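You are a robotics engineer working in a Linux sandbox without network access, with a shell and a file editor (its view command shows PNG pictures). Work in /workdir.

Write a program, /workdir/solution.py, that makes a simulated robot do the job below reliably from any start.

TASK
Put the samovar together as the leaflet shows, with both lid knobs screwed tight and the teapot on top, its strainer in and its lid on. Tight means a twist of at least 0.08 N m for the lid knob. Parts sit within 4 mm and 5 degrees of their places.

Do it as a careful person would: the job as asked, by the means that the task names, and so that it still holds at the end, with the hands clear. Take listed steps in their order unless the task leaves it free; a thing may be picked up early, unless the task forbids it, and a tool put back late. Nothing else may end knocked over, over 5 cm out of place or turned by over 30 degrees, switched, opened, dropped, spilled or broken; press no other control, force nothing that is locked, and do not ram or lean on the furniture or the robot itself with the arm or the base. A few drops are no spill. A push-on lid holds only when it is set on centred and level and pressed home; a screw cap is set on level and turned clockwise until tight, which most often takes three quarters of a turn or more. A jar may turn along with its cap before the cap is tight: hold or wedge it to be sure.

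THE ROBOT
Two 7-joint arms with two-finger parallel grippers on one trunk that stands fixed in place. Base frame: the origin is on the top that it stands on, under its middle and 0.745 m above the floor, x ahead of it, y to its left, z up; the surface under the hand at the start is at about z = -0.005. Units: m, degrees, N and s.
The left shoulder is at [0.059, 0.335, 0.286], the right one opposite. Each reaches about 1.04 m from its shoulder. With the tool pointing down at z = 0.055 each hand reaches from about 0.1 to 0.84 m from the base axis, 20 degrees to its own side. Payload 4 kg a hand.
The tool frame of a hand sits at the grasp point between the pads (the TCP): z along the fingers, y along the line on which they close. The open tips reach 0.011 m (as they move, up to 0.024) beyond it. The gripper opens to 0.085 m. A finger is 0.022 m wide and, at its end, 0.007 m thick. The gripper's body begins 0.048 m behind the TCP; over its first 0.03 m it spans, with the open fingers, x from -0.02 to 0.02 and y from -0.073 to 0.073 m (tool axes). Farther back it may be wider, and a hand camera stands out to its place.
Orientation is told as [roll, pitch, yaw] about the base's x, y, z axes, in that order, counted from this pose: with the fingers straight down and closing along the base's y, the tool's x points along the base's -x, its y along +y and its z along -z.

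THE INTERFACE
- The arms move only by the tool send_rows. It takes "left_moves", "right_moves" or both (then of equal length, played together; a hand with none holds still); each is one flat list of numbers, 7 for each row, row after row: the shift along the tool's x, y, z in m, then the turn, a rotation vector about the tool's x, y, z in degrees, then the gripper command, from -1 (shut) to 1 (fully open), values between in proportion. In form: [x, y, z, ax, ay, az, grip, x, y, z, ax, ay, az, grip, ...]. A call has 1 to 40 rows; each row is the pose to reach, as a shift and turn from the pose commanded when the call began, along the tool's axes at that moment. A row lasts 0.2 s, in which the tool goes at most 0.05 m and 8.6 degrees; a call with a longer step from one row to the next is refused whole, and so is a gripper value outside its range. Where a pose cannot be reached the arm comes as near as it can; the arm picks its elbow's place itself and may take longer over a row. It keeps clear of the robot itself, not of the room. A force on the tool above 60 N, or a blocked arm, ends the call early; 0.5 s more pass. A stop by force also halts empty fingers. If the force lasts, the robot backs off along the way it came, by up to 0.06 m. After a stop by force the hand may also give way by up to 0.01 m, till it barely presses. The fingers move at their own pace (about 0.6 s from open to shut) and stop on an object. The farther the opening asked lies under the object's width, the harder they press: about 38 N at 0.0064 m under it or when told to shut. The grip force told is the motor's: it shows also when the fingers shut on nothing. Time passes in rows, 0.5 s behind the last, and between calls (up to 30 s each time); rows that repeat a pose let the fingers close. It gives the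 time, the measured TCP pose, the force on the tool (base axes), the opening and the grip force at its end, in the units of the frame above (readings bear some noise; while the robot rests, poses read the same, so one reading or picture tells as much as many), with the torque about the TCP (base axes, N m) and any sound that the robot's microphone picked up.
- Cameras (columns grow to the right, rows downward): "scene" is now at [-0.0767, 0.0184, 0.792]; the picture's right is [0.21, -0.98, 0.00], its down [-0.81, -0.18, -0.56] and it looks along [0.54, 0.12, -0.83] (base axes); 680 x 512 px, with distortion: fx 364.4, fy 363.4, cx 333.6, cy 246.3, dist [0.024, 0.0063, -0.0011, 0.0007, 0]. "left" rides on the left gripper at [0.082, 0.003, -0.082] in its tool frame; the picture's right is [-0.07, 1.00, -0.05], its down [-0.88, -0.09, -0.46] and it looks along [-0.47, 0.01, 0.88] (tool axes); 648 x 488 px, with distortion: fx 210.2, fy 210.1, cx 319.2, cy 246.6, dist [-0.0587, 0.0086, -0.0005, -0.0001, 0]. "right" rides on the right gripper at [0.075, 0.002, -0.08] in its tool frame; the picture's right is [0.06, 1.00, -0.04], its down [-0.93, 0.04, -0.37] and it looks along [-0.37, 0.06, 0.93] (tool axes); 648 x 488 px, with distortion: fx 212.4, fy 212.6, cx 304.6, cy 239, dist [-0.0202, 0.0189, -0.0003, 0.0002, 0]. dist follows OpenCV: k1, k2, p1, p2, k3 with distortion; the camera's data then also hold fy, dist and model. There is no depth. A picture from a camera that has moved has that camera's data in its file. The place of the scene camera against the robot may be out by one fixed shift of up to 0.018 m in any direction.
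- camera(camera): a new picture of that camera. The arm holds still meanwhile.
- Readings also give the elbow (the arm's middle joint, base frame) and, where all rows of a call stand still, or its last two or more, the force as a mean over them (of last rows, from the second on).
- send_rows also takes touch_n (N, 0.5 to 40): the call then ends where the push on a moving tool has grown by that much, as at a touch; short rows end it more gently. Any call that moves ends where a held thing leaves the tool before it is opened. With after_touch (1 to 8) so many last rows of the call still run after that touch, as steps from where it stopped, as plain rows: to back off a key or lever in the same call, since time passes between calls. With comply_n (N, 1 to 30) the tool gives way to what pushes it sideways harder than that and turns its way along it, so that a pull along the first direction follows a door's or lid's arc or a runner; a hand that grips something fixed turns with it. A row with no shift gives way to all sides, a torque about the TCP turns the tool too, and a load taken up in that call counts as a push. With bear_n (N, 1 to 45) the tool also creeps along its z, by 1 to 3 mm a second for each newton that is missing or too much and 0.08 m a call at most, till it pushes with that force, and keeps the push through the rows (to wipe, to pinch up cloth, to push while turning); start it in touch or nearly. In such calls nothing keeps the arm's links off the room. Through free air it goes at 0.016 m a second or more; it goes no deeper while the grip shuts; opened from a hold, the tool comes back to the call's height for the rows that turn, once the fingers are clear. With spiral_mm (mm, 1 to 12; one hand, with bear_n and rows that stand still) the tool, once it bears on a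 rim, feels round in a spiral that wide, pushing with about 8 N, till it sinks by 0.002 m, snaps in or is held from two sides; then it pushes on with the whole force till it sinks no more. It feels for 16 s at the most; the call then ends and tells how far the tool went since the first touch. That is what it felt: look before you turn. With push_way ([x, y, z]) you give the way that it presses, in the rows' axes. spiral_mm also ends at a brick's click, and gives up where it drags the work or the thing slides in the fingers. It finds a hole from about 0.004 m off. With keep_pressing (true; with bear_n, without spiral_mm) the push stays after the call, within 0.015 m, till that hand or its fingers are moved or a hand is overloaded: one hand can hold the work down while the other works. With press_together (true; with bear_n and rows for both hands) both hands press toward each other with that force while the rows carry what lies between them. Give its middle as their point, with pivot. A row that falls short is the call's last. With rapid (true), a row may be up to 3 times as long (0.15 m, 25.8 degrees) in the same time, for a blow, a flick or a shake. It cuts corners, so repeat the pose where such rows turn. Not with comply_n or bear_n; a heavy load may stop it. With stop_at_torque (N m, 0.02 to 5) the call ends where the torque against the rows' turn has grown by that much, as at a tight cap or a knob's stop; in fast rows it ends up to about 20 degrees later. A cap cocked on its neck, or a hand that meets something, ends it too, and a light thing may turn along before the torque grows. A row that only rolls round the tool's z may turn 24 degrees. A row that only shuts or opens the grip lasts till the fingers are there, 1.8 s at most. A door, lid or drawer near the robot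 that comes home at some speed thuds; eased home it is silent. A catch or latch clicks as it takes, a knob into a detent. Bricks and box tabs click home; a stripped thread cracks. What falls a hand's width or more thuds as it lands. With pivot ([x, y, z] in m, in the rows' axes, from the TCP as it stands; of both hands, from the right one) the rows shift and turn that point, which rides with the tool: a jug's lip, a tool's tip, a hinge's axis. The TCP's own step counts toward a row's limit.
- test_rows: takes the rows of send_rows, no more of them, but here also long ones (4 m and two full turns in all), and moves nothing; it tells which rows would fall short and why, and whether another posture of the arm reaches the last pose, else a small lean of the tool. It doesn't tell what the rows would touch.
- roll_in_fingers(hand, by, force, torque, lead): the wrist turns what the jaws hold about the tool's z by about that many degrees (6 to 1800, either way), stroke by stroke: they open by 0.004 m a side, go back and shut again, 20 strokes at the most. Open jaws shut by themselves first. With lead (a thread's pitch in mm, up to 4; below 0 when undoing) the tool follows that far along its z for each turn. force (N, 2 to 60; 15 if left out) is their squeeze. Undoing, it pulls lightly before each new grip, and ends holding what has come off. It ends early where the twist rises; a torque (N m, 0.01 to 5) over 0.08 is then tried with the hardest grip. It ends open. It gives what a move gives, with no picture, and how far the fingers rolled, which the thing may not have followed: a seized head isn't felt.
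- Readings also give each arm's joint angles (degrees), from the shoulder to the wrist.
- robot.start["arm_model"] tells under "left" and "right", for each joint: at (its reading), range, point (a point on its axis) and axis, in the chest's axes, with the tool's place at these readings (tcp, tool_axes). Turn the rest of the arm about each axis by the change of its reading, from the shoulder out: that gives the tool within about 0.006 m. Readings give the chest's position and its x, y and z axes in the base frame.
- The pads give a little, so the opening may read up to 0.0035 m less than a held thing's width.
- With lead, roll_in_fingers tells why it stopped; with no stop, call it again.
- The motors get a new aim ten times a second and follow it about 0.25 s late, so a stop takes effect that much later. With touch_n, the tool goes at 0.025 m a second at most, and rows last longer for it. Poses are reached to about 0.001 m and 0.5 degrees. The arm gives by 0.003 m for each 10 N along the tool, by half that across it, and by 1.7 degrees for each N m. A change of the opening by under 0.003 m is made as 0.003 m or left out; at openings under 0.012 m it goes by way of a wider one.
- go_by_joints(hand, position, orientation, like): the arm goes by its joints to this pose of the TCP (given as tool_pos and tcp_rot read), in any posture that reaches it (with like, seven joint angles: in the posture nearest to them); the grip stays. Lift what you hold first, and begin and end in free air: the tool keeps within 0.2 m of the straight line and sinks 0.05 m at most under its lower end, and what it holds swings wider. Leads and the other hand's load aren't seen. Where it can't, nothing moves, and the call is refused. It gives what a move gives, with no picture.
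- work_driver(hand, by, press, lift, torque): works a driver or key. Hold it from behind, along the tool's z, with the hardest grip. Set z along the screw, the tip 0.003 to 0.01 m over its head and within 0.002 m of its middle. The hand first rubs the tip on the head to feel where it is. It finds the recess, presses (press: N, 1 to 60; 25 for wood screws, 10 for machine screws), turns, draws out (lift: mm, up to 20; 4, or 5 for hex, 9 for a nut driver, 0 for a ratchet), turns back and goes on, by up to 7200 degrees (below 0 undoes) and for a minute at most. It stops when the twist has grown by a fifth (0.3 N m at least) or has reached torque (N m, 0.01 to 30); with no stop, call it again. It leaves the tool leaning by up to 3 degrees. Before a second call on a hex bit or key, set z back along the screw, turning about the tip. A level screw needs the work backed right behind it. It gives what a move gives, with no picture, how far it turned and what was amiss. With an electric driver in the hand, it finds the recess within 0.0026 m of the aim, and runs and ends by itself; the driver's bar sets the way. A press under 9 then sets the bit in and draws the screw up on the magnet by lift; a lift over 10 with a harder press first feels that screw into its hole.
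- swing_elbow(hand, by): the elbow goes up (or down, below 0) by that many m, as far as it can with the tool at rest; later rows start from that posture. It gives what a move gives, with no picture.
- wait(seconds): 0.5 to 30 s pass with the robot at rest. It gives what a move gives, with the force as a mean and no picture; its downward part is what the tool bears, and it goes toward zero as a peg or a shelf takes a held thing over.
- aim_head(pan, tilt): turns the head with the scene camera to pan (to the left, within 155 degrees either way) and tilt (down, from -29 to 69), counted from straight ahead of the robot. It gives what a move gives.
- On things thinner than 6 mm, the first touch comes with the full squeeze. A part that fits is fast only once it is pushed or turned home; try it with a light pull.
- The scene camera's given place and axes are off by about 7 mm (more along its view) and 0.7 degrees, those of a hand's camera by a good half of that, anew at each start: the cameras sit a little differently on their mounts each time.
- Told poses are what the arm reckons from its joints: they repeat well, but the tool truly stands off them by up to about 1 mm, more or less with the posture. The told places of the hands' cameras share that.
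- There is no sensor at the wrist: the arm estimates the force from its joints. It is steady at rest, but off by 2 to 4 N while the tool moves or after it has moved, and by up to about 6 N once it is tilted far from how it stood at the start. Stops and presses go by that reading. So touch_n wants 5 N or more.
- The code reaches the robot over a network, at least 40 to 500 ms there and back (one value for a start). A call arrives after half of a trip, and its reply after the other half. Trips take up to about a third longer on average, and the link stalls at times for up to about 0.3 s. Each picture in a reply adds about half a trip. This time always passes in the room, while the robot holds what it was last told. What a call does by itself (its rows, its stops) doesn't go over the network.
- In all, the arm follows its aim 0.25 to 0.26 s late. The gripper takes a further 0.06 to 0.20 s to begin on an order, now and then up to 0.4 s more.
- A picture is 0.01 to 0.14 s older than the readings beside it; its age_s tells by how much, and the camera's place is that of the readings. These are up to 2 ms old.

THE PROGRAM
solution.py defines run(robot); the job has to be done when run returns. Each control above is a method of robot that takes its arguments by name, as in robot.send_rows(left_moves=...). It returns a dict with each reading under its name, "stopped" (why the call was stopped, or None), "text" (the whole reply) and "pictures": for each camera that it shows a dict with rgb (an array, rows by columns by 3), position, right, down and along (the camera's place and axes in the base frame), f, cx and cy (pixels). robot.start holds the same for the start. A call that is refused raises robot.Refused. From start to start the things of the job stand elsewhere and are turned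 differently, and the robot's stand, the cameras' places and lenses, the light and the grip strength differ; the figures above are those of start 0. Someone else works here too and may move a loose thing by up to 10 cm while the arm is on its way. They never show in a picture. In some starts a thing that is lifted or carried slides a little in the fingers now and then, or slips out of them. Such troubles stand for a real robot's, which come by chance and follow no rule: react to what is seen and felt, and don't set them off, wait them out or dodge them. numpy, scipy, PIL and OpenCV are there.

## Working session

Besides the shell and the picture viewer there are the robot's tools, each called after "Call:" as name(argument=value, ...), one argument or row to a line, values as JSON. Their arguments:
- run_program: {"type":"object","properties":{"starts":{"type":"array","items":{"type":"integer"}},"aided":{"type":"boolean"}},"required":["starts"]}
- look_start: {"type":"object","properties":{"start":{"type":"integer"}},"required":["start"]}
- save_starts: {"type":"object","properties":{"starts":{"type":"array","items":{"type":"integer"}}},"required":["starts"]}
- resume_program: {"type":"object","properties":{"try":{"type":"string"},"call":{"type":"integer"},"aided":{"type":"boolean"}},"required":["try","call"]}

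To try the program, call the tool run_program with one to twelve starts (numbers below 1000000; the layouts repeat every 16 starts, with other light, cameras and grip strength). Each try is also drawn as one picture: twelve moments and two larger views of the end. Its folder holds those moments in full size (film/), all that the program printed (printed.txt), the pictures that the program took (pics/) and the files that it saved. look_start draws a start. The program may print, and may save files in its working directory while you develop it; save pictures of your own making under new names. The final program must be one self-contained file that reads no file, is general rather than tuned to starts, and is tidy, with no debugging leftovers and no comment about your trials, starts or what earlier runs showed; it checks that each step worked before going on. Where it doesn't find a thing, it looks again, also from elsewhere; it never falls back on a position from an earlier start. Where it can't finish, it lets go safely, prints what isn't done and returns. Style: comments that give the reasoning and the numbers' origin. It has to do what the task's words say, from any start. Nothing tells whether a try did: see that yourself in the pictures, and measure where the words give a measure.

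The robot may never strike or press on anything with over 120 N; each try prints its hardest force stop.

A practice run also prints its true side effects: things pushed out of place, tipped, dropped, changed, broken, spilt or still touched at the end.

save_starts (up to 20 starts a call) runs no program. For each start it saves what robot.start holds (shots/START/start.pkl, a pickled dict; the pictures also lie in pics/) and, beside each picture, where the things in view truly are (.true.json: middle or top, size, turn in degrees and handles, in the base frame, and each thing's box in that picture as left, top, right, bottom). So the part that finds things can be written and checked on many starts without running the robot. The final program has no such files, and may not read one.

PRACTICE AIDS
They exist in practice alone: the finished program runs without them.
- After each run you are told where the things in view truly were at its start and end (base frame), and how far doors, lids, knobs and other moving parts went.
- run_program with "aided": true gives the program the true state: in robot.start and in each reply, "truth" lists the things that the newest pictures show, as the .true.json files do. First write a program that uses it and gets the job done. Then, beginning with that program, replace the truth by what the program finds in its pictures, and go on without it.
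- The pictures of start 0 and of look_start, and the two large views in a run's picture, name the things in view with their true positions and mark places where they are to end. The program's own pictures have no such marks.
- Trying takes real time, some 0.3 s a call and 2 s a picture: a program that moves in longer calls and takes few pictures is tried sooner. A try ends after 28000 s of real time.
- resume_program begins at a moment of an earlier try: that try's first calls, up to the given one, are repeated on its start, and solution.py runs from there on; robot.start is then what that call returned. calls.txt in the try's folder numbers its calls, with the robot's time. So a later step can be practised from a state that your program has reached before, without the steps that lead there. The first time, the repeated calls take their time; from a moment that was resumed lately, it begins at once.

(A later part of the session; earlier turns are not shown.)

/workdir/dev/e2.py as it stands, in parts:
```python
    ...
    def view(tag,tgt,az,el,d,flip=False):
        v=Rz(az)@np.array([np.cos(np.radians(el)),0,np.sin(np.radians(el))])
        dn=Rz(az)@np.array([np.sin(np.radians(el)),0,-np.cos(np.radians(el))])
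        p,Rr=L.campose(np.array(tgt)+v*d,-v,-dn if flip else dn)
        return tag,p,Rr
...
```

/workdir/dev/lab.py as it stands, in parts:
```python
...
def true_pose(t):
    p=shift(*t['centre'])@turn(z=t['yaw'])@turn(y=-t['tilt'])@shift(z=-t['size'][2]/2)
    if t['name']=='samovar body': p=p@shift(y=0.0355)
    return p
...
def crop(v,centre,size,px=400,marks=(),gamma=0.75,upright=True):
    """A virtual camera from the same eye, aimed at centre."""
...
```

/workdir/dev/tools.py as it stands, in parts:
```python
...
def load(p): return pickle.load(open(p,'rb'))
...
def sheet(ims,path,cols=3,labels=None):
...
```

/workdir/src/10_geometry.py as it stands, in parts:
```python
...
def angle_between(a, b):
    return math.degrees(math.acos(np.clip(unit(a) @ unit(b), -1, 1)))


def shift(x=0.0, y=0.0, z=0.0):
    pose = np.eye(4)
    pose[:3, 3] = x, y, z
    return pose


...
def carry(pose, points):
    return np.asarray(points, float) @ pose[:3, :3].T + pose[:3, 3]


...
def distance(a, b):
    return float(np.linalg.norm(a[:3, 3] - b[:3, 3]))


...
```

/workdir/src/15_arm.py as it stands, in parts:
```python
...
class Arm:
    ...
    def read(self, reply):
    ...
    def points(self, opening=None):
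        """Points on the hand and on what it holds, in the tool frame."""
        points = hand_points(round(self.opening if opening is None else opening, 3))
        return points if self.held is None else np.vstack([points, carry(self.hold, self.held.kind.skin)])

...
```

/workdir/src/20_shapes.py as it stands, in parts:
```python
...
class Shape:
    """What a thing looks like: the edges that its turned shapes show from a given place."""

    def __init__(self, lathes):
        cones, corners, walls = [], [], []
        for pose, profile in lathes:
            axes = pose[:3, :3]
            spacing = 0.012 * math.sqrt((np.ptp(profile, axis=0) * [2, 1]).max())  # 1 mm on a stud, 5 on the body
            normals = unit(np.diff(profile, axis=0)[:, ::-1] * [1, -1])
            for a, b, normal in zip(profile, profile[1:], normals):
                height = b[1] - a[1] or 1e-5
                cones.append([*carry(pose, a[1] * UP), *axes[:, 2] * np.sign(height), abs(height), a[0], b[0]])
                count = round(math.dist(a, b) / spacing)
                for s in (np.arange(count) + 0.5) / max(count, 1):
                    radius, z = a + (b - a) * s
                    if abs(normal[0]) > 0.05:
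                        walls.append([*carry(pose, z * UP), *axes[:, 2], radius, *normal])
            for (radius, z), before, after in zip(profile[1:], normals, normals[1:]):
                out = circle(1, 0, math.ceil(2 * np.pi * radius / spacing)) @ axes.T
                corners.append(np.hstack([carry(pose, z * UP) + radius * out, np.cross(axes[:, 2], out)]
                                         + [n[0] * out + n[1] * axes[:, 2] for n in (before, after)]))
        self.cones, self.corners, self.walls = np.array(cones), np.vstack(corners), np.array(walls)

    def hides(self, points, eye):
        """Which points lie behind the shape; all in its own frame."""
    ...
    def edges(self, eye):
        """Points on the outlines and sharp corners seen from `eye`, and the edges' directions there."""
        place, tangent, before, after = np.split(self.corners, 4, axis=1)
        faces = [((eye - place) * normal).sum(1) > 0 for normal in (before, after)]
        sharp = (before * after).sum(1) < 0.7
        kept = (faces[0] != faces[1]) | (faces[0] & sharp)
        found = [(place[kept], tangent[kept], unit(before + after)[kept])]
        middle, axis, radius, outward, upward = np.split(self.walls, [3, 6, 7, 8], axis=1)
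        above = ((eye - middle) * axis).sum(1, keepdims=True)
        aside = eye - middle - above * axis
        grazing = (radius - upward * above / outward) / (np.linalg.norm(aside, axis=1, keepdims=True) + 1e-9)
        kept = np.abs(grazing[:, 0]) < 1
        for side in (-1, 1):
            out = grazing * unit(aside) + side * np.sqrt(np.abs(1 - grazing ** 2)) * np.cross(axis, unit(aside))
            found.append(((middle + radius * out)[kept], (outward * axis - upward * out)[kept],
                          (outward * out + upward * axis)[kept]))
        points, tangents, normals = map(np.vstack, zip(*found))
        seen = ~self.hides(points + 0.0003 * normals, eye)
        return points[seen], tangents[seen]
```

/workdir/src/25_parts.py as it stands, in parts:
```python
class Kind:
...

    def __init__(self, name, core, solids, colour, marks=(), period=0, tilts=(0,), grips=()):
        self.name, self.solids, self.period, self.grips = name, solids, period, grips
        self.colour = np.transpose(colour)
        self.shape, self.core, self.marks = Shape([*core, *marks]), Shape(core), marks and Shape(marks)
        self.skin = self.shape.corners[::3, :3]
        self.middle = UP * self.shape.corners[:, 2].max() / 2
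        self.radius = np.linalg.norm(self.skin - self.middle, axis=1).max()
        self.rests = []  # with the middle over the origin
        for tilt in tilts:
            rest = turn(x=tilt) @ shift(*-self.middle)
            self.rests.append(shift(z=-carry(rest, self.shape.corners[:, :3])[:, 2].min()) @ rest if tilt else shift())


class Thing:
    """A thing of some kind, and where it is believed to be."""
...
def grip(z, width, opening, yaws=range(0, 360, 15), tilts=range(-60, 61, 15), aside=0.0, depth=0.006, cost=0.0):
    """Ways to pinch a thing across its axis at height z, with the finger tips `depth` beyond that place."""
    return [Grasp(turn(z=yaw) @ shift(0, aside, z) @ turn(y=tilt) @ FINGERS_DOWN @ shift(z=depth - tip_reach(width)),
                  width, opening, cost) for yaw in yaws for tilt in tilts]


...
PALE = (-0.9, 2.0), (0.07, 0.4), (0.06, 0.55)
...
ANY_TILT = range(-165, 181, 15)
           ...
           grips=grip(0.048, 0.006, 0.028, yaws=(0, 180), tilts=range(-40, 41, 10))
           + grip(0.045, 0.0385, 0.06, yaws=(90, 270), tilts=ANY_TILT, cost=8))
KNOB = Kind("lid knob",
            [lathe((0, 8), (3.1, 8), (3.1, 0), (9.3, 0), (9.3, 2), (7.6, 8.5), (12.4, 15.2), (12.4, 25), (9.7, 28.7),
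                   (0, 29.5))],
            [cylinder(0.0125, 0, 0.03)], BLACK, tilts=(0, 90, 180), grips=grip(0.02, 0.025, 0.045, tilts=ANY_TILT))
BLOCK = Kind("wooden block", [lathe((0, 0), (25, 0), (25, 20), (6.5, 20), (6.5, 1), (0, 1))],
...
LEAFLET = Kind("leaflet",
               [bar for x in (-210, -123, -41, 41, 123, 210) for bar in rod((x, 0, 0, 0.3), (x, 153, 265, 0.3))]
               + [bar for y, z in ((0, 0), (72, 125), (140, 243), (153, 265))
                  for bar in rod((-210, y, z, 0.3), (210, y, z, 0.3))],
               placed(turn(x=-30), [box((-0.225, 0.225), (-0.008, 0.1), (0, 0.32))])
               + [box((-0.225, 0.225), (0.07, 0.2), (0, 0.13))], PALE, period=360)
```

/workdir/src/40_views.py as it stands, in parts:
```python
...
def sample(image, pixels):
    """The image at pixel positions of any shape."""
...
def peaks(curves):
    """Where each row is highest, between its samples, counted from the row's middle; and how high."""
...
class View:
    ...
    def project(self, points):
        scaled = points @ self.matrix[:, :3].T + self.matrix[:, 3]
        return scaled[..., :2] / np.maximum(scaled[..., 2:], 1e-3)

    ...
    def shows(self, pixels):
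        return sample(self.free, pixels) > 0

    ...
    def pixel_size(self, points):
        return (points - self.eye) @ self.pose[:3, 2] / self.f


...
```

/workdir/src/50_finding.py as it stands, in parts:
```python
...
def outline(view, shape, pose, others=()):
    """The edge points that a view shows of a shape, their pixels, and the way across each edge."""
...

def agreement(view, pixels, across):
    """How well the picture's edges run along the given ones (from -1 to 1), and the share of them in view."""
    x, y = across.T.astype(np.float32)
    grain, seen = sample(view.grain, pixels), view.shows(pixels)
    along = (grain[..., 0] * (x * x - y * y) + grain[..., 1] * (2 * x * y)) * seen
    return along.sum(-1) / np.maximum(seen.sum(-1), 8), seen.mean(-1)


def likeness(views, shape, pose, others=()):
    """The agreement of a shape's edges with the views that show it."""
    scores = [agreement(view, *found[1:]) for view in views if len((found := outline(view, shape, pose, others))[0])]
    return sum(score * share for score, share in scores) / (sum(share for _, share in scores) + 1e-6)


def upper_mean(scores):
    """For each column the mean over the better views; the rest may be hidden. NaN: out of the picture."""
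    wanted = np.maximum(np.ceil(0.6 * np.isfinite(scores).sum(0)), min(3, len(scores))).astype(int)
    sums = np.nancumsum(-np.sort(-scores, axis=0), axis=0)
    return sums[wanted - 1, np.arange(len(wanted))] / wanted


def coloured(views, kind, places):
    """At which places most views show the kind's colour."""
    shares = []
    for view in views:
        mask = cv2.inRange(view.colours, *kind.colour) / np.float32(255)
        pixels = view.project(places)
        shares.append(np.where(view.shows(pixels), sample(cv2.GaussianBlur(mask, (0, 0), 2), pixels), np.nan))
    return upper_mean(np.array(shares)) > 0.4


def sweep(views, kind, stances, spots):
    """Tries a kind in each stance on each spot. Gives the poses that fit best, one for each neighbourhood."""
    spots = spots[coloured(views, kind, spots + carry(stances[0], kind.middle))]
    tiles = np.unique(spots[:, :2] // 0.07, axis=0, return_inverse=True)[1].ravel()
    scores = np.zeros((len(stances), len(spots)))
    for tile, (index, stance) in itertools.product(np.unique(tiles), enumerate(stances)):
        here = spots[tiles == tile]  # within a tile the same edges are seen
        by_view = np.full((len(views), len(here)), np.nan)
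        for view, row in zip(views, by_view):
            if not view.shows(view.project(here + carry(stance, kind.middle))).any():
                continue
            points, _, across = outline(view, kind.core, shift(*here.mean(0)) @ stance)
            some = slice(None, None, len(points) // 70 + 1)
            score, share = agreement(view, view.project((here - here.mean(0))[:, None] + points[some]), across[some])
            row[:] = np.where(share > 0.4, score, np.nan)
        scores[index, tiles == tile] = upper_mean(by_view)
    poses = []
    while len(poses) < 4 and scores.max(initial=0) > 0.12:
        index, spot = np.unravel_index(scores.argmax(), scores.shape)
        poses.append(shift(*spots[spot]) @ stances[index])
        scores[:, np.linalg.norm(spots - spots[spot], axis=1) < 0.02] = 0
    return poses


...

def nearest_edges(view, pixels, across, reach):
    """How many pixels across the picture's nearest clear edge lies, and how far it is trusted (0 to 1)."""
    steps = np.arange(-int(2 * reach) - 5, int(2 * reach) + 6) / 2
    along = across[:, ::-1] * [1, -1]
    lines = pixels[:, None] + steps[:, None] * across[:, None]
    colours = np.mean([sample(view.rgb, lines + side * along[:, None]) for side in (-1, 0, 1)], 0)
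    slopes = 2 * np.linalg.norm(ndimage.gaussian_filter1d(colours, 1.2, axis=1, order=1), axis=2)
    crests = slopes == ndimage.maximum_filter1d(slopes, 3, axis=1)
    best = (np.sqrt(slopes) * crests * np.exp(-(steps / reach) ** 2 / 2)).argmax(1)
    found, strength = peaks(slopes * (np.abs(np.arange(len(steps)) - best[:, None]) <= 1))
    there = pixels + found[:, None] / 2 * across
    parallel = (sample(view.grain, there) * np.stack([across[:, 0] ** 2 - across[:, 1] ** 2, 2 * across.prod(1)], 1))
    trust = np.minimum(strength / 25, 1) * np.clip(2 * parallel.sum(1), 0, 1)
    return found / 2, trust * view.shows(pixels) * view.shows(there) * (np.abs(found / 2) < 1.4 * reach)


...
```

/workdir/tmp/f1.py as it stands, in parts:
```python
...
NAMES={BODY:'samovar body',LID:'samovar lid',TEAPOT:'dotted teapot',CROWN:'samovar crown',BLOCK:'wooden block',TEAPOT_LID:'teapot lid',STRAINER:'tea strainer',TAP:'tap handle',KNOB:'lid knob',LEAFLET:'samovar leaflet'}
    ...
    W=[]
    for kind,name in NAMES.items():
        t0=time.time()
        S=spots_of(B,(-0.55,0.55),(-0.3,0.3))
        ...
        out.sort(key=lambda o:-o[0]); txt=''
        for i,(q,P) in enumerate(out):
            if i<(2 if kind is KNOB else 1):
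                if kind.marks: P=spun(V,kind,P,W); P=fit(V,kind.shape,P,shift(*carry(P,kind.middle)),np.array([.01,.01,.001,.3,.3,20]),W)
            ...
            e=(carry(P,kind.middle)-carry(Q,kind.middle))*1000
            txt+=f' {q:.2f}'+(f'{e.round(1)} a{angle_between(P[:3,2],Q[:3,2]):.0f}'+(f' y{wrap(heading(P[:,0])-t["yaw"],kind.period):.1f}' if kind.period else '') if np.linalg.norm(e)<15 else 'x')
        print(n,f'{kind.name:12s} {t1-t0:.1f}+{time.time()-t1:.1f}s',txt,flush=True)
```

View /workdir/tmp/a.png

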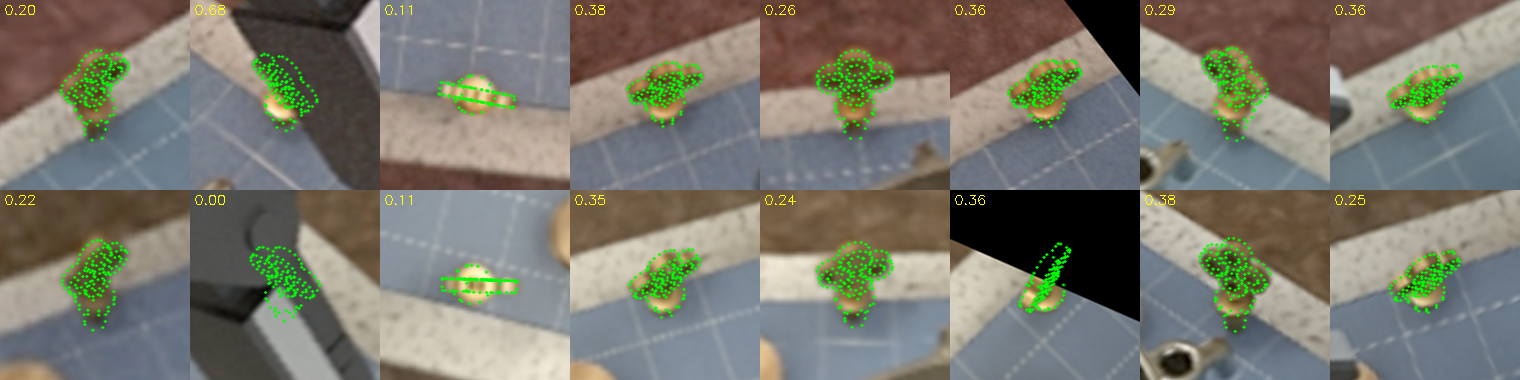

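```bash
cd /workdir && python3 - <<'E'
s=open('src/20_shapes.py').read()
s=s.replace("""    def __init__(self, lathes):
""","""    def __init__(self, lathes, inner_edges=True):
        self.inner_edges = inner_edges
""").replace("""        seen = ~self.hides(points + 0.0003 * normals, eye)
""","""        beside = points + 0.0003 * normals
        seen = ~self.hides(beside if self.inner_edges else 2 * beside - eye, eye)
""")
open('src/20_shapes.py','w').write(s)
s=open('src/25_parts.py').read()
s=s.replace("""        self.colour = np.transpose(colour)
        self.shape, self.core, self.marks = Shape([*core, *marks]), Shape(core), marks and Shape(marks)
""","""        self.colour = colour
        self.shape, self.core = Shape([*core, *marks], inner_edges), Shape(core, inner_edges)
        self.marks = marks and Shape(marks)
""").replace("tilts=(0,), grips=()):","tilts=(0,), grips=(), inner_edges=True):").replace("yaws=(90, 270), tilts=ANY_TILT, cost=8))","yaws=(90, 270), tilts=ANY_TILT, cost=8), inner_edges=False)")
open('src/25_parts.py','w').write(s)
s=open('src/50_finding.py').read()
s=s.replace('''    """At which places most views show the kind's colour."""''','''    """At which places most views show the kind's colour. All but the pale metal stand out from their surround."""''')
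s=s.replace("""        mask = cv2.inRange(view.colours, *kind.colour) / np.float32(255)
        pixels = view.project(places)
        shares.append(np.where(view.shows(pixels), sample(cv2.GaussianBlur(mask, (0, 0), 2), pixels), np.nan))
    return upper_mean(np.array(shares)) > 0.4""","""        mask = cv2.inRange(view.colours, *np.transpose(kind.colour)) / np.float32(255)
        width = round(5 * kind.radius * view.f / view.eye[2])
        share = cv2.GaussianBlur(mask, (0, 0), 2) - (kind.colour != PALE) * cv2.blur(mask, (width, width))
        pixels = view.project(places)
        shares.append(np.where(view.shows(pixels), sample(share, pixels), np.nan))
    return upper_mean(np.array(shares)) > 0.3""")
open('src/50_finding.py','w').write(s)
s=open('tmp/f1.py').read()
s=s.replace("for i,(q,P) in enumerate(out):","for i,(q,P) in enumerate(out[:3 if kind is KNOB else 2]):")
open('tmp/f1.py','w').write(s)
E
export OMP_NUM_THREADS=1 OPENBLAS_NUM_THREADS=1; (timeout 550 python3 tmp/f1.py 0 1 2 3 4 5 6 7 > tmp/o1.txt 2>&1 &  timeout 550 python3 tmp/f1.py 8 9 10 11 12 13 14 15 > tmp/o2.txt 2>&1; wait); cat tmp/o1.txt tmp/o2.txt > tmp/o.txt; for k in "tap h" "lid knob" "strainer" "teapot lid" leaflet; do grep "$k" tmp/o.txt | tr -s ' ' | sed "s/$k[a-z]* //"; echo; done; grep -i -A5 traceback tmp/o.txt
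```

```text
0 0.8+0.4s 0.45[-0.5 0.4 1.8] a1 y-2.0 0.26x
1 2.3+0.4s 0.47[0.2 0.4 1.2] a1 y0.8 0.31x
2 1.6+0.4s 0.39[ 1. 0.8 -1. ] a0 y2.6 0.29x
3 2.5+0.5s 0.44[1.3 0.6 2.4] a1 y0.8 0.27x
4 0.3+0.4s 0.45[0.7 0.8 2.3] a1 y0.8 0.09x
5 2.5+0.4s 0.39[ 0.5 -0.1 1.1] a0 y-1.2 0.24x
6 1.8+0.4s 0.42[-0.6 0.3 1.7] a0 y-1.0 0.29x
7 2.5+0.4s 0.53x 0.37[0.3 1. 0.6] a1 y0.9
8 1.6+0.4s 0.28[-0. 0.4 0.7] a0 y0.7 0.26x
9 1.2+0.5s 0.44[0.8 0.2 1.2] a1 y-0.3 0.28x
10 1.9+0.4s 0.26[0.1 0.9 1.1] a0 y-0.2 0.25x
11 1.0+0.4s 0.34x 0.33[-0.6 0.4 2.1] a0 y-1.7
12 0.6+0.5s 0.32[ 0.2 -0.2 1.3] a0 y0.6 0.08x
13 1.3+0.3s 0.34x 0.25x
14 1.2+0.4s 0.41[0.1 0.5 1.5] a0 y-0.9 0.27x
15 0.5+0.4s 0.29[ 0.1 -0.1 -0.1] a1 y0.5 0.26x

0 1.7+0.3s 0.50[ 0.2 0.4 -1.1] a1 0.48[-0.4 1.3 -0.1] a2 0.16x
1 2.4+0.3s 0.59[-0. -0.1 0.5] a1 0.56[0.1 0.1 0.1] a1 0.11x
2 2.5+0.4s 0.55[ 1.1 0.1 -0.9] a1 0.46[ 0.9 3.7 -5.8] a109 0.21x
3 1.9+0.4s 0.50[1. 0.3 0.2] a2 0.49[ 0.3 0.3 -0.5] a45 0.26[ 7.9 3.4 -0.5] a159
4 2.4+0.4s 0.54[ 1.2 -1. 0.2] a180 0.53[ 1. 0.3 -0. ] a1 0.38[ 8.9 -7.1 -0.4] a156
5 1.8+0.4s 0.52[ 0.6 0.3 -0.4] a3 0.47[-1.1 -0.4 -0.6] a88 0.14x
6 1.9+0.4s 0.48[ 0.1 -0.5 -0.8] a2 0.37[ 0.4 -0.4 -0.5] a4 0.28x
7 2.1+0.4s 0.53[ 0.2 -0.2 0.4] a3 0.46[-0. -0.4 1.9] a173 0.29x
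8 1.7+0.3s 0.52[-0. -0.1 -0.5] a3 0.47[-0.3 -0. -0.4] a2 0.19x
9 2.3+0.4s 0.50[-0.3 -0.5 -0.2] a2 0.47[ 0.9 -0. -0.1] a3 0.34[ 6.2 -6.7 -0.7] a103
10 2.0+0.4s 0.46[ 0.3 1. -0.5] a2 0.36[ 1.2 0.8 -1.4] a1 0.25x
11 1.4+0.3s 0.53[-0.5 0.5 -3.7] a180 0.48[-0.6 -2.1 -4.8] a90 0.28x
12 1.9+0.4s 0.55[ 0.1 0.4 -0.5] a2 0.54[ 0.5 -1.7 0.1] a91 0.34[-9.2 4. -7.1] a90
13 1.4+0.3s 0.47[0.7 0.3 0.1] a3 0.46[ 0.9 0.1 -0.6] a0 0.29x
14 1.8+0.4s 0.53[0.1 1.1 0.9] a2 0.46[0. 0.7 0.5] a2 0.24x
15 2.3+0.4s 0.52[ 0.6 -0.1 -0.7] a4 0.46[ 0.8 0. -1.8] a1 0.15x

0 1.1+0.4s 0.66[ 0.5 -0.6 -0.4] a1 0.27x
1 1.1+0.4s 0.60[ 1.3 -0.9 -0. ] a1 0.26x
2 1.2+0.4s 0.62[ 0.3 -0.9 -0.3] a1 0.23x
3 1.4+0.4s 0.59[0.8 0.2 0.4] a0 0.27x
4 1.3+0.4s 0.68[ 0.2 1.1 -1.4] a1 0.29x
5 1.1+0.4s 0.74[-1. 0. -0.7] a0 0.25x
6 1.4+0.4s 0.60[ 0.9 -0.8 -0.4] a1 0.44x
7 1.4+0.4s 0.68[-0.1 0.7 -0.2] a0 0.29x
8 1.1+0.4s 0.57[ 1.3 -0.8 -1.1] a1 0.45x
9 1.1+0.4s 0.72[-1. -0.2 -0. ] a0 0.52[-6.5 10.1 -6.7] a0
10 1.3+0.4s 0.70[ 0.9 -0.2 -1.3] a0 0.38x
11 1.2+0.3s 0.67[ 0.3 -0.3 -1.7] a0 0.33x
12 1.3+0.4s 0.70[-0.4 -0.5 -0.5] a1 0.27x
13 0.9+0.3s 0.73[ 0. -0. 0.1] a0 0.29x
14 1.2+0.4s 0.59[ 1.6 -1.3 -0.7] a1 0.41x
15 1.2+0.4s 0.66[ 0.9 -1.1 -1.9] a1 0.26x

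0 0.2+0.3s 0.76[-0.4 -0.2 1. ] a0 0.20x
1 0.2+0.3s 0.83[-0.4 0.8 0.8] a0 0.24x
2 0.1+0.3s 0.42[-0.3 3.1 -2.3] a29 0.20[ 8.8 -9.8 1.7] a30
3 0.2+0.3s 0.73[0.9 0.3 0.4] a0 0.18x
4 0.2+0.3s 0.76[0.8 0.1 0.3] a0 0.15x
5 0.2+0.3s 0.69[ 0.4 -0.2 -0.4] a0 0.16x
6 0.1+0.3s 0.78[ 0.4 -0.3 0.3] a0 0.34x
7 0.1+0.3s 0.49[-0. -0.3 1.1] a0 0.24x
8 0.2+0.3s 0.76[-0.2 0.1 0. ] a0 0.20x
9 0.3+0.3s 0.74[ 0.3 -0.5 0.1] a0 0.18x
10 0.2+0.3s 0.81[-0.3 0.9 -0.7] a0 0.20x
11 0.1+0.3s 0.74[-1.5 0.3 0.2] a0 0.22x
12 0.3+0.3s 0.70[ 0.3 -0.5 0.4] a0 0.18x
13 0.2+0.2s 0.68[0.8 0.2 0.2] a0 0.18x
14 0.3+0.3s 0.79[0.6 1. 1.4] a0 0.21x
15 0.3+0.3s 0.76[-0.5 1.1 0.3] a0 0.18x

0 8.8+1.5s 0.58[ 1.3 1.8 -1.1] a1 y0.3 0.45x
1 7.4+1.6s 0.54[0.3 0.7 0.5] a2 y0.2 0.40x
2 8.6+1.6s 0.55[ 2.7 -0.2 -0.9] a1 y-0.5 0.46x
3 9.2+1.5s 0.50[ 6.4 -8.2 -3.9] a1 y-1.0 0.43x
4 8.4+1.5s 0.54[ 1.4 0.9 -2. ] a2 y-0.1 0.43[ 0.8 -10.1 0.4] a1 y-0.9
5 8.5+1.5s 0.40x 0.37x
6 8.8+1.6s 0.51[ 0.1 0.9 -0.5] a1 y0.2 0.36x
7 10.0+1.5s 0.46[-1.4 0.6 -0.6] a1 y0.5 0.36x
8 8.2+1.5s 0.61[-0.6 1.5 1.1] a2 y-0.5 0.47x
9 9.2+1.6s 0.54[ 1.7 0.4 -0.1] a1 y0.1 0.44x
10 9.8+1.6s 0.55[ 1.2 1.7 -1.5] a1 y-0.1 0.43x
11 7.6+1.3s 0.56[-0. 0.6 0. ] a1 y-0.2 0.41x
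12 8.0+1.5s 0.58[ 2.2 -4.6 -1. ] a1 y-0.2 0.51x
13 7.2+1.2s 0.47[1.7 0.9 0.2] a0 y0.2 0.39x
14 9.8+1.6s 0.49[ 1. 1.7 -2.2] a1 y0.2 0.38x
15 10.3+1.6s 0.57[ 0.2 0.5 -1.7] a1 y0.0 0.45x
```

```bash
cd /workdir && python3 - <<'E'
s=open('src/20_shapes.py').read()
s=s.replace('''    """What a thing looks like: the edges that its turned shapes show from a given place."""

    def __init__(self, lathes, inner_edges=True):
        self.inner_edges = inner_edges
''','''    """What a thing looks like: the edges that its turned shapes show from a given place.

    A small thing's inner edges blur. It is known by its silhouette alone, and by its `tone`:
    a mix of red, green and blue that is higher inside the silhouette than outside.
    """

    def __init__(self, lathes, tone=None):
        self.tone = tone
''').replace("""beside if self.inner_edges else 2 * beside - eye, eye)
""","""2 * beside - eye if self.tone else beside, eye)
        tangents *= np.sign((np.cross(tangents, points - eye) * normals).sum(1, keepdims=True))  # clockwise
""")
open('src/20_shapes.py','w').write(s)
s=open('src/25_parts.py').read()
s=s.replace("inner_edges=True","tone=None").replace("inner_edges=False","tone=(0, 1, -1)").replace("inner_edges","tone").replace("tilts=(0, 90, 180), grips=grip(0.02, 0.025, 0.045, tilts=ANY_TILT))","tilts=(0, 90, 180), grips=grip(0.02, 0.025, 0.045, tilts=ANY_TILT),\n            tone=(0, -0.3, -0.3))")
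open('src/25_parts.py','w').write(s)
s=open('src/50_finding.py').read()
s=s.replace('''def agreement(view, pixels, across):
    """How well the picture's edges run along the given ones (from -1 to 1), and the share of them in view."""
    x, y = across.T.astype(np.float32)
    grain, seen = sample(view.grain, pixels), view.shows(pixels)
    along = (grain[..., 0] * (x * x - y * y) + grain[..., 1] * (2 * x * y)) * seen
    return along.sum(-1) / np.maximum(seen.sum(-1), 8), seen.mean(-1)
''','''def support(view, shape, pixels, across):
    """How well the picture bears out each edge point, from -1 to 1."""
    x, y = across.T.astype(np.float32)
    grain = sample(view.grain, pixels)
    along = grain[..., 0] * (x * x - y * y) + grain[..., 1] * (2 * x * y)
    if not shape.tone:
        return along
    step = sample(view.logs, pixels - 1.5 * across) - sample(view.logs, pixels + 1.5 * across)
    return (1 + along) / 2 * np.tanh(step @ np.float32(shape.tone) / 0.15)


def agreement(view, shape, pixels, across):
    """The mean support of the edge points that are in view, and their share."""
    seen = view.shows(pixels)
    return (support(view, shape, pixels, across) * seen).sum(-1) / np.maximum(seen.sum(-1), 8), seen.mean(-1)
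''')
s=s.replace('''    scores = [agreement(view, *found[1:]) for view in views if len((found := outline(view, shape, pose, others))[0])]
    return sum(score * share for score, share in scores) / (sum(share for _, share in scores) + 1e-6)''','''    outlines = [(view, *outline(view, shape, pose, others)[1:]) for view in views]
    scores = [agreement(view, shape, pixels, across) for view, pixels, across in outlines if len(pixels)]
    return sum(score * share for score, share in scores) / max(sum(share for _, share in scores), len(views) / 4)''')
s=s.replace("score, share = agreement(view, view.project((here - here.mean(0))[:, None] + points[some]), across[some])","pixels = view.project((here - here.mean(0))[:, None] + points[some])\n            score, share = agreement(view, kind.core, pixels, across[some])")
s=s.replace("def nearest_edges(view, pixels, across, reach):","def nearest_edges(view, shape, pixels, across, reach):").replace("nearest_edges(view, pixels,","nearest_edges(view, shape, pixels,")
s=s.replace('''    best = (np.sqrt(slopes) * crests * np.exp(-(steps / reach) ** 2 / 2)).argmax(1)
    found, strength = peaks(slopes * (np.abs(np.arange(len(steps)) - best[:, None]) <= 1))
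    there = pixels + found[:, None] / 2 * across
    parallel = (sample(view.grain, there) * np.stack([across[:, 0] ** 2 - across[:, 1] ** 2, 2 * across.prod(1)], 1))
    trust = np.minimum(strength / 25, 1) * np.clip(2 * parallel.sum(1), 0, 1)
    return found / 2, trust * view.shows(pixels) * view.shows(there) * (np.abs(found / 2) < 1.4 * reach)
''','''    apt = np.clip(2 * support(view, shape, lines.swapaxes(0, 1), across).T, 0, 1) * view.shows(lines)
    best = (np.sqrt(slopes) * crests * apt * np.exp(-(steps / reach) ** 2 / 2)).argmax(1)
    found, strength = peaks(slopes * (np.abs(np.arange(len(steps)) - best[:, None]) <= 1))
    trust = np.minimum(strength / 25, 1) * apt[np.arange(len(best)), best]
    return found / 2, trust * view.shows(pixels) * (np.abs(found / 2) < 1.4 * reach)
''')
s=s.replace('''    poses = []
    while len(poses) < 4 and scores.max(initial=0) > 0.12:
        index, spot = np.unravel_index(scores.argmax(), scores.shape)
        poses.append(shift(*spots[spot]) @ stances[index])
        scores[:, np.linalg.norm(spots - spots[spot], axis=1) < 0.02] = 0
    return poses''','''    poses = []
    while len(poses) < 3 + len(stances) // 2 and scores.max(initial=0) > 0.1:
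        index, spot = np.unravel_index(scores.argmax(), scores.shape)
        poses.append(shift(*spots[spot]) @ stances[index])
        scores[index, np.linalg.norm(spots - spots[spot], axis=1) < 0.02] = 0
    return poses''')
open('src/50_finding.py','w').write(s)
s=open('tmp/f1.py').read()
s=s.replace("for kind,name in NAMES.items():\n        t0=time.time()","""for kind in [*NAMES][:9]+[KNOB,LEAFLET]:
        t0=time.time(); name=NAMES[kind]
        if kind.name not in os.environ.get('K',kind.name).split(','):
            if kind not in(LEAFLET,KNOB): W.append(Thing(kind,true_pose(T[name][0])))
            continue""").replace("out[:3 if kind is KNOB else 2]","[out[0]]+[o for o in out if np.linalg.norm(carry(o[1],kind.middle)-carry(out[0][1],kind.middle))>0.01 or angle_between(o[1][:3,2],out[0][1][:3,2])>20][:1]").replace("i<(2 if kind is KNOB else 1)","i<1").replace("else 'x')","else 'x%.0f'%np.linalg.norm(e))")
open('tmp/f1.py','w').write(s)
E
cat > tmp/rf.sh <<'E'
cd /workdir; export OMP_NUM_THREADS=1 OPENBLAS_NUM_THREADS=1 K="$1"; (timeout 550 python3 tmp/f1.py 0 1 2 3 4 5 6 7 > tmp/o1.txt 2>&1 &  timeout 550 python3 tmp/f1.py 8 9 10 11 12 13 14 15 > tmp/o2.txt 2>&1; wait); cat tmp/o1.txt tmp/o2.txt > tmp/o.txt; IFS=,; for k in $K; do grep "$k" tmp/o.txt | tr -s ' ' | sed "s/$k[a-z]* //"; echo; done; grep -i -A9 traceback tmp/o.txt
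E
bash tmp/rf.sh "tap handle,lid knob"
```

```text
0 1.3+0.8s 0.66[-0.3 0.5 1.7] a1 y0.1
1 3.2+0.8s 0.70[0.1 0.4 1.1] a1 y0.5
2 2.3+0.8s 0.60[ 1. 0.8 -1.3] a0 y3.2 0.21x81
3 3.2+0.8s 0.69[1.3 0.6 2.4] a1 y0.6
4 0.6+0.7s 0.70[0.8 0.7 2.3] a1 y0.5
5 3.1+0.7s 0.64[ 0.5 -0.2 1. ] a0 y-0.3
6 2.2+0.7s 0.64[-0.5 0.2 1.6] a0 y-0.4 0.21x206
7 3.0+0.7s 0.61[0.3 1. 0.8] a1 y0.8 0.25x61
8 2.4+0.8s 0.46[-0. 0.3 0.9] a0 y0.3 0.20x203
9 1.7+0.8s 0.71[0.8 0.2 1. ] a1 y-0.4
10 2.4+0.8s 0.51[0.2 0.9 1.3] a0 y-0.2 0.22x112
11 1.3+0.6s 0.63[-0.4 0.3 1.8] a0 y-1.1
12 0.8+0.7s 0.60[ 0.3 -0.2 1.5] a0 y-0.2
13 1.6+0.6s 0.53[0.3 0.5 1.4] a1 y-0.2
14 1.5+0.7s 0.68[0.3 0.6 1.3] a0 y-0.9
15 0.7+0.7s 0.57[0.1 0. 0.2] a0 y-0.4 0.20x121

0 2.3+1.1s 0.84[-0.2 0.9 -0.2] a1 0.83[ 0.4 0.5 -1. ] a2
0 2.2+1.2s 0.83[ 0.4 0.5 -1. ] a2 0.72[ 0.3 1.1 -0.2] a179
1 3.3+1.1s 0.85[ 0. -0. 0.2] a1 0.79[ 0.1 0. -0.3] a1
1 3.2+1.1s 0.79[ 0.1 0. -0.3] a1 0.64[-2.4 -4.1 -6.4] a90
2 3.0+1.1s 0.82[ 1.1 0. -1.4] a1 0.78[-0.2 -1. 0.1] a160
2 3.0+1.2s 0.78[-0.2 -1. 0.1] a160 0.58[ 0.1 -0.5 -1.1] a20
3 2.3+1.0s 0.87[ 1.6 -0. -0.3] a2 0.81[ 0.5 0.3 -0.6] a45
3 2.3+1.0s 0.81[ 0.5 0.3 -0.6] a45 0.69[ 0. -0.1 0.8] a91
4 3.0+1.0s 0.89[ 0.8 -0.3 0.1] a2 0.84[1.1 0.4 0. ] a1
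4 3.0+1.1s 0.84[1.1 0.4 0. ] a1 0.68[ 3.1 3.9 -4.1] a90
5 2.2+1.0s 0.70[-1. -0.5 -0.4] a89 0.69[ 0.8 0.2 -0.7] a2
5 2.0+1.0s 0.69[ 0.8 0.2 -0.7] a2 0.59[-3.1 -2.8 5.5] a90
6 2.2+1.0s 0.78[ 0. -0.4 -0.5] a2 0.68[-0.9 0.9 -0.8] a169
6 2.1+1.0s 0.64[ 0.3 -0.4 -0.3] a2 0.56x656
7 2.2+1.0s 0.82[ 0.5 -0. -0. ] a3 0.75[ 1. 0.6 -0.3] a171
7 2.0+1.0s 0.74[0.2 0.5 1. ] a178 0.73[ 1.4 -0.2 -0.6] a3
8 2.3+1.1s 0.79[-0. -0.2 -0.4] a3 0.78[-0.3 -0. -0.3] a2
8 2.3+1.2s 0.78[-0.3 -0. -0.3] a2 0.60[ 2.7 -2.7 -6.7] a89
9 2.9+1.1s 0.84[-0.3 -0.5 -0.1] a2 0.82[ 1.1 -0.4 -0.3] a2
9 2.8+1.2s 0.82[ 1.1 -0.4 -0.3] a2 0.63[-2.2 -0.8 -1. ] a36
10 2.6+1.1s 0.81[ 0.4 0.8 -0.5] a2 0.68[ 1.2 1. -1.4] a1
10 2.3+1.2s 0.68[ 1.2 1. -1.4] a1 0.56[-0.4 2.2 -1.4] a163
11 1.8+0.9s 0.84[ 0. 0.4 -0.7] a1 0.78[ 0.2 1. -1.1] a1
11 1.7+0.9s 0.78[ 0.2 1. -1.1] a1 0.63[-1.4 0.4 -0.4] a170
12 2.3+1.0s 0.88[ 0.3 -1.8 0.1] a90 0.85[-0. 0.4 -0.1] a2
12 2.2+1.1s 0.85[-0. 0.4 -0.1] a3 0.71[ 3.2 -1.4 -2.6] a90
13 1.8+0.9s 0.85[1. 0.2 0. ] a3 0.81[ 0.8 0.4 -0.1] a0
13 1.7+0.9s 0.81[ 0.8 0.4 -0.1] a0 0.61[-0.3 1.2 -0. ] a166
14 2.1+1.0s 0.78[0. 1.1 0.9] a2 0.71[0.4 0.7 0.2] a2
14 2.0+1.0s 0.71[0.4 0.7 0.2] a2 0.64[0.4 0.6 0.1] a163
15 2.5+1.0s 0.83[ 0.7 0.1 -0.6] a4 0.79[ 0.8 0.3 -1.6] a1
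15 2.5+1.1s 0.79[ 0.8 0.3 -1.6] a1 0.67[ 0.8 0.5 -0.5] a174
```

```bash
cd /workdir && export OMP_NUM_THREADS=1 OPENBLAS_NUM_THREADS=1; cat >> tmp/f1.py <<'E'
        if os.environ.get('SHOW') and kind is KNOB and sum(w.kind is KNOB for w in W)==2:
            P=W[-1 if n not in(5,12) else -2].pose
            if n==6: P=[o for o in out if distance(o[1],P)>0.1][0][1]; print(carry(P,kind.middle))
            c=carry(P,kind.middle); U=sorted([v for v in V if v.shows(v.project(c[None]))[0]],key=lambda v:v.pixel_size(c))[:5]
            IM=globals().setdefault('IM',[]); IM+=[crop(v,c,0.06,160,[(outline(v,kind.shape,P)[0][::2],(0,255,0))]) for v in U]+[np.zeros((9,9,3),np.uint8)]*(5-len(U)); sheet(IM,'/workdir/tmp/a.png',cols=10)
E
K="lid knob" SHOW=1 python3 tmp/f1.py 3 5 12 6 7 2 | grep -v knob
```

```text
[0.1075 0.3627 0.0006]
```

View /workdir/tmp/a.png

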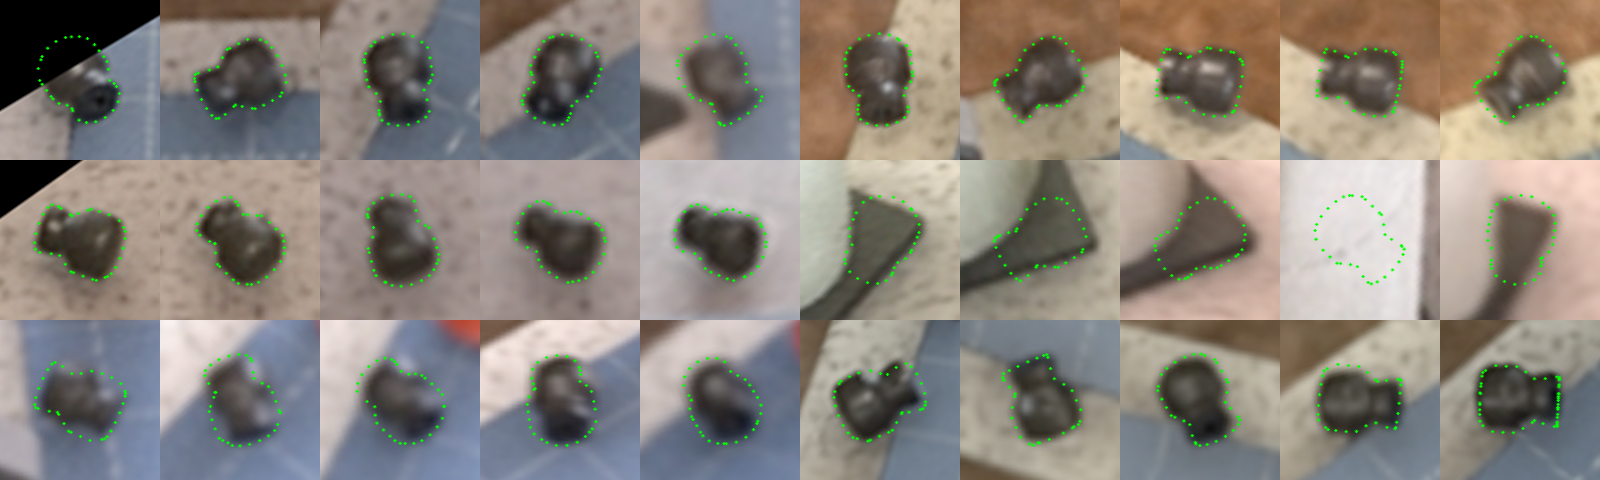

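```bash
cd /workdir && cat dev/e6.py; cut -c1-210 runs/015_start14/printed.txt | head -60; python3 -c "
import pickle
s=pickle.load(open('shots/0/start.pkl','rb')); print(s['arm_model']['left']['range'])"
```

```text
def run(robot):
    a=Arm(robot,'right'); a.asked=0.0; say(a)
    def tr(tag):
        c=snap(a,tag); print('   ',tru(c,'lid knob')[-1:],tru(c,'samovar lid'),tru(c,'samovar body'))
    def sp(tag):
        a.play([a.aim]*3,bear_n=6,spiral_mm=4); say(a,tag); tr(tag)
    # turn to the start of a stroke first
    a.play([a.aim@turn(z=-20*k) for k in range(1,12)]); say(a,'wound')
    P=a.aim.copy()
    for i,(dx,dy) in enumerate([(0,0),(0.002,0.001),(-0.0015,-0.002)]):
        a.go(shift(dx,dy,-0.013)@P,0.005)
        a.play(between(a.aim,shift(z=-0.018)@a.aim,0.0012),touch_n=5); say(a,'touch')
        sp(f'sp{i}')
        if i<2: a.go(moved_to(a.aim,[*a.aim[:2,3],P[2,3]-0.013]),0.004)
    C=a.aim.copy()
    for k in range(4):
        a.play([C@shift(z=0.001*j*20/360)@turn(z=20*j) for j in range(1,14)],stop_at_torque=0.3); say(a,'stroke')
        a.grip(0.036)
        C=C@shift(z=0.001*260/360)
        a.play([C@turn(z=20*j) for j in range(12,-1,-1)]); a.grip(0.022); say(a,'regrip'); tr(f's{k}')
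    for k in range(3):
        a.command('roll_in_fingers',by=720,force=15,torque=0.15,lead=1.0); say(a,'roll'); tr(f'r{k}')
        if a.reply['stopped']: break
    a.grip(0); say(a,'grip')
    for k in range(5):
        a.play([a.aim@turn(z=2)]*4); say(a,'plus2')
    tr('p')
    for tq in (0.3,0.5,0.8,1.5):
        a.command('roll_in_fingers',by=120,force=15,torque=tq,lead=1.0); say(a,f'roll{tq}'); tr(f'q{tq}')
    a.go(a.aim@shift(z=-0.05))
 right t 177.0 [0.3263, 0.0313, 0.2349] [-0.3, -0.2, 139.3] F [-0.4, -0.8, -0.8] T [-0.1, 0.0, 0.0] w 0.0248 42.1 q [ 46  23 -10  92   4  65 -98] None {}
wound right t 182.0 [0.3262, 0.0312, 0.2347] [0.4, 0.0, -0.5] F [0.5, -1.8, -0.7] T [0.03, 0.0, -0.01] w 0.0248 41.2 q [  12   63 -101   90   62  100   71] None {}
touch right t 186.1 [0.3259, 0.0317, 0.2154] [0.4, 0.0, -0.7] F [-1.3, 0.3, -0.2] T [-0.29, -0.22, 0.22] w 0.0248 41.8 q [  12   64 -100   92   63   97   70] stopped in row 9 (right hand): the force on the tool
sp0 right t 198.0 [0.3313, 0.0316, 0.2077] [-0.2, 0.1, -0.8] F [-0.6, -1.3, 0.0] T [0.02, -0.06, 0.04] w 0.0248 42.3 q [ 12  64 -98  92  63  96  72] stopped in row 3 (right hand): it sank and bears again, or is
    [([0.329, 0.031, 0.184], -1.0, 0, [0.169, 0.199])] [([0.376, -0.009, 0.174], 139.0, 0, [0.156, 0.192])] [([0.399, 0.019, 0.083], 139.0, 0, [0.003, 0.163])]
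touch right t 204.6 [0.3289, 0.0327, 0.2125] [0.1, 0.0, -0.8] F [-0.6, -0.6, -3.2] T [-0.05, -0.08, 0.11] w 0.0248 41.6 q [ 12  63 -98  92  62  96  72] stopped in row 11 (right hand): the force on the tool chan
sp1 right t 221.9 [0.323, 0.039, 0.2075] [-0.2, -2.1, -4.8] F [-0.1, -1.8, 3.3] T [-0.13, -0.06, -0.01] w 0.0248 42.0 q [ 14  60 -94  93  62  92  67] None {}
    [([0.322, 0.039, 0.184], -5.0, 0, [0.169, 0.199])] [([0.365, -0.006, 0.174], 134.0, 0, [0.156, 0.192])] [([0.393, 0.016, 0.083], 129.0, 0, [0.003, 0.163])]
touch right t 227.9 [0.3249, 0.0294, 0.2144] [0.0, -0.3, -0.4] F [0.0, -0.2, -2.8] T [-0.18, -0.04, 0.08] w 0.0248 42.1 q [ 12  60 -95  93  60  93  73] stopped in row 8 (right hand): the force on the tool chang
sp2 right t 241.8 [0.3267, 0.0346, 0.2062] [-0.2, -0.1, -1.6] F [1.4, -0.6, -1.6] T [0.05, 0.17, 0.15] w 0.0253 42.0 q [ 12  60 -93  92  60  92  73] stopped in row 3 (right hand): it sank and bears again, or is
    [([0.325, 0.034, 0.183], -3.0, 6, [0.166, 0.2])] [([0.37, -0.01, 0.179], 135.0, 6, [0.149, 0.208])] [([0.39, 0.015, 0.083], 125.0, 0, [0.003, 0.163])]
stroke right t 247.2 [0.3263, 0.0361, 0.2075] [-0.7, 0.2, 98.2] F [-1.5, 0.2, 1.6] T [-0.15, -0.3, 0.15] w 0.0248 42.1 q [100  54  92  96 -53  88 -86] None {}
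regrip right t 256.1 [0.3266, 0.0348, 0.2053] [0.1, -0.3, -1.8] F [0.7, -0.9, -1.3] T [-0.01, 0.12, -0.06] w 0.0255 20.2 q [ 12  60 -93  93  60  91  72] None {}
    [([0.326, 0.034, 0.181], 93.0, 6, [0.164, 0.198])] [([0.365, -0.015, 0.179], 129.0, 6, [0.149, 0.208])] [([0.39, 0.015, 0.083], 125.0, 0, [0.003, 0.163])]
stroke right t 262.0 [0.326, 0.0358, 0.2052] [-0.3, -0.1, 98.3] F [-1.5, 0.8, -1.7] T [-0.11, -0.17, 0.11] w 0.0248 18.3 q [100  54  92  96 -54  88 -86] None {}
regrip right t 270.4 [0.3265, 0.0351, 0.2051] [-0.1, -0.3, -1.6] F [0.4, -2.1, 0.0] T [0.12, 0.04, 0.06] w 0.026 20.2 q [ 12  60 -93  93  60  91  72] None {}
    [([0.326, 0.034, 0.181], -170.0, 7, [0.165, 0.198])] [([0.36, -0.019, 0.179], 123.0, 7, [0.146, 0.212])] [([0.39, 0.015, 0.083], 125.0, 0, [0.003, 0.163])]
stroke right t 275.9 [0.3263, 0.0355, 0.2049] [-0.2, -0.1, 98.3] F [0.8, -0.3, 0.0] T [0.08, 0.17, 0.01] w 0.0253 17.6 q [100  54  92  96 -54  88 -86] None {}
regrip right t 284.1 [0.3267, 0.0344, 0.204] [-0.1, 0.1, -1.7] F [-0.2, -0.3, -1.0] T [-0.14, -0.07, 0.18] w 0.026 19.5 q [ 12  60 -93  93  60  91  72] None {}
    [([0.326, 0.033, 0.181], -78.0, 8, [0.164, 0.198])] [([0.356, -0.022, 0.179], 119.0, 8, [0.144, 0.215])] [([0.39, 0.015, 0.083], 125.0, 0, [0.003, 0.163])]
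stroke right t 289.8 [0.3266, 0.0356, 0.2047] [-0.2, 0.1, 98.3] F [0.9, 0.3, 0.0] T [-0.07, 0.03, 0.16] w 0.0253 20.4 q [100  54  92  96 -54  88 -86] None {}
regrip right t 298.2 [0.3272, 0.0347, 0.2032] [0.1, -0.1, -1.8] F [1.5, -1.4, -0.9] T [0.0, 0.25, 0.1] w 0.0265 18.8 q [ 12  60 -93  93  60  91  72] None {}
    [([0.326, 0.034, 0.18], 14.0, 8, [0.163, 0.197])] [([0.356, -0.021, 0.179], 119.0, 8, [0.144, 0.215])] [([0.39, 0.015, 0.083], 125.0, 0, [0.003, 0.163])]
roll right t 311.2 [0.3268, 0.0346, 0.2057] [-0.1, -0.2, -34.0] F [-0.4, -0.6, 0.0] T [-0.12, -0.08, 0.05] w 0.038 0.2 q [ 12  54 -85  92  54  85  45] the twist at the wrist rose to the torque asked for {'finge
    [([0.325, 0.035, 0.18], -19.0, 8, [0.163, 0.197])] [([0.357, -0.019, 0.179], 121.0, 8, [0.144, 0.214])] [([0.39, 0.015, 0.083], 125.0, 0, [0.003, 0.163])]
grip right t 313.6 [0.3268, 0.0346, 0.2056] [-0.1, -0.2, -34.0] F [-0.6, -0.6, 0.0] T [-0.07, -0.08, 0.08] w 0.026 41.5 q [ 12  54 -85  92  54  85  45] None {}
plus2 right t 315.3 [0.3275, 0.0344, 0.2057] [-0.1, -0.4, -35.5] F [2.4, -1.2, 0.1] T [-0.11, -0.02, 0.19] w 0.0255 41.9 q [ 12  54 -85  92  54  85  43] None {}
plus2 right t 317.0 [0.3281, 0.0345, 0.2065] [0.0, -0.4, -37.6] F [3.1, -1.9, 0.3] T [-0.3, 0.02, 0.22] w 0.0255 41.9 q [ 12  53 -85  92  54  84  42] None {}
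plus2 right t 318.6 [0.3281, 0.0347, 0.207] [-0.2, -0.6, -39.5] F [3.9, -2.3, 2.1] T [-0.37, 0.08, 0.27] w 0.0255 42.2 q [ 12  53 -84  92  53  84  40] None {}
plus2 right t 320.3 [0.3281, 0.0347, 0.2076] [-0.2, -0.7, -41.5] F [3.5, -0.6, 1.5] T [-0.44, 0.04, 0.37] w 0.0255 41.9 q [ 12  52 -84  92  53  84  38] None {}
plus2 right t 322.1 [0.3279, 0.0349, 0.2077] [0.0, -0.6, -43.3] F [3.1, -0.5, 2.8] T [-0.29, 0.04, 0.36] w 0.0255 41.7 q [ 12  52 -83  92  52  84  37] None {}
    [([0.327, 0.034, 0.182], -23.0, 7, [0.165, 0.198])] [([0.355, -0.022, 0.18], 117.0, 7, [0.147, 0.212])] [([0.389, 0.015, 0.083], 125.0, 0, [0.003, 0.163])]
roll0.3 right t 335.7 [0.3308, 0.0329, 0.2088] [0.4, -0.7, -57.1] F [-0.8, 0.3, -0.2] T [-0.26, -0.19, 0.11] w 0.038 0.1 q [ 12  49 -79  92  50  81  26] the twist at the wrist rose to the torque asked for {'fin
    [([0.332, 0.029, 0.179], -31.0, 11, [0.162, 0.197])] [([0.351, -0.03, 0.181], 109.0, 11, [0.14, 0.222])] [([0.389, 0.015, 0.083], 125.0, 0, [0.003, 0.163])]
roll0.5 right t 344.8 [0.3311, 0.0239, 0.2158] [0.7, 0.6, -177.1] F [0.8, 0.1, -1.5] T [-0.11, 0.16, -0.04] w 0.0375 0.1 q [ 34  26 -29  93  15  64 -63] None {'fingers rolled': 120.0, 'strokes': 2}
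    [([0.26, -0.059, 0.027], -157.0, 5, [0.011, 0.044])] [([0.201, -0.041, 0.018], -16.0, 5, [-0.009, 0.046])] [([0.389, 0.015, 0.083], 125.0, 0, [0.003, 0.163])]
roll0.8 right t 348.1 [0.3311, 0.0239, 0.2157] [0.7, 0.6, -177.1] F [0.8, 0.1, -1.6] T [-0.11, 0.15, -0.04] w 0.0 33.2 q [ 34  26 -29  93  15  64 -63] the jaws are shut, and hold nothing {'fingers rolled': 0.0,
    [([0.26, -0.059, 0.027], -157.0, 5, [0.011, 0.044])] [([0.201, -0.041, 0.018], -16.0, 5, [-0.009, 0.046])] [([0.389, 0.015, 0.083], 125.0, 0, [0.003, 0.163])]
roll1.5 right t 351.1 [0.3311, 0.0239, 0.2157] [0.7, 0.6, -177.1] F [0.8, 0.1, -1.4] T [-0.1, 0.15, -0.04] w 0.0 33.6 q [ 34  26 -29  93  15  64 -63] the jaws are shut, and hold nothing {'fingers rolled': 0.0, 
    [([0.26, -0.059, 0.027], -157.0, 5, [0.011, 0.044])] [([0.201, -0.041, 0.018], -16.0, 5, [-0.009, 0.046])] [([0.389, 0.015, 0.083], 125.0, 0, [0.003, 0.163])]
[[-175.0, 175.0], [-126.0, 126.0], [-175.0, 175.0], [2.0, 145.0], [-175.0, 175.0], [-117.0, 117.0], [-175.0, 175.0]]
```

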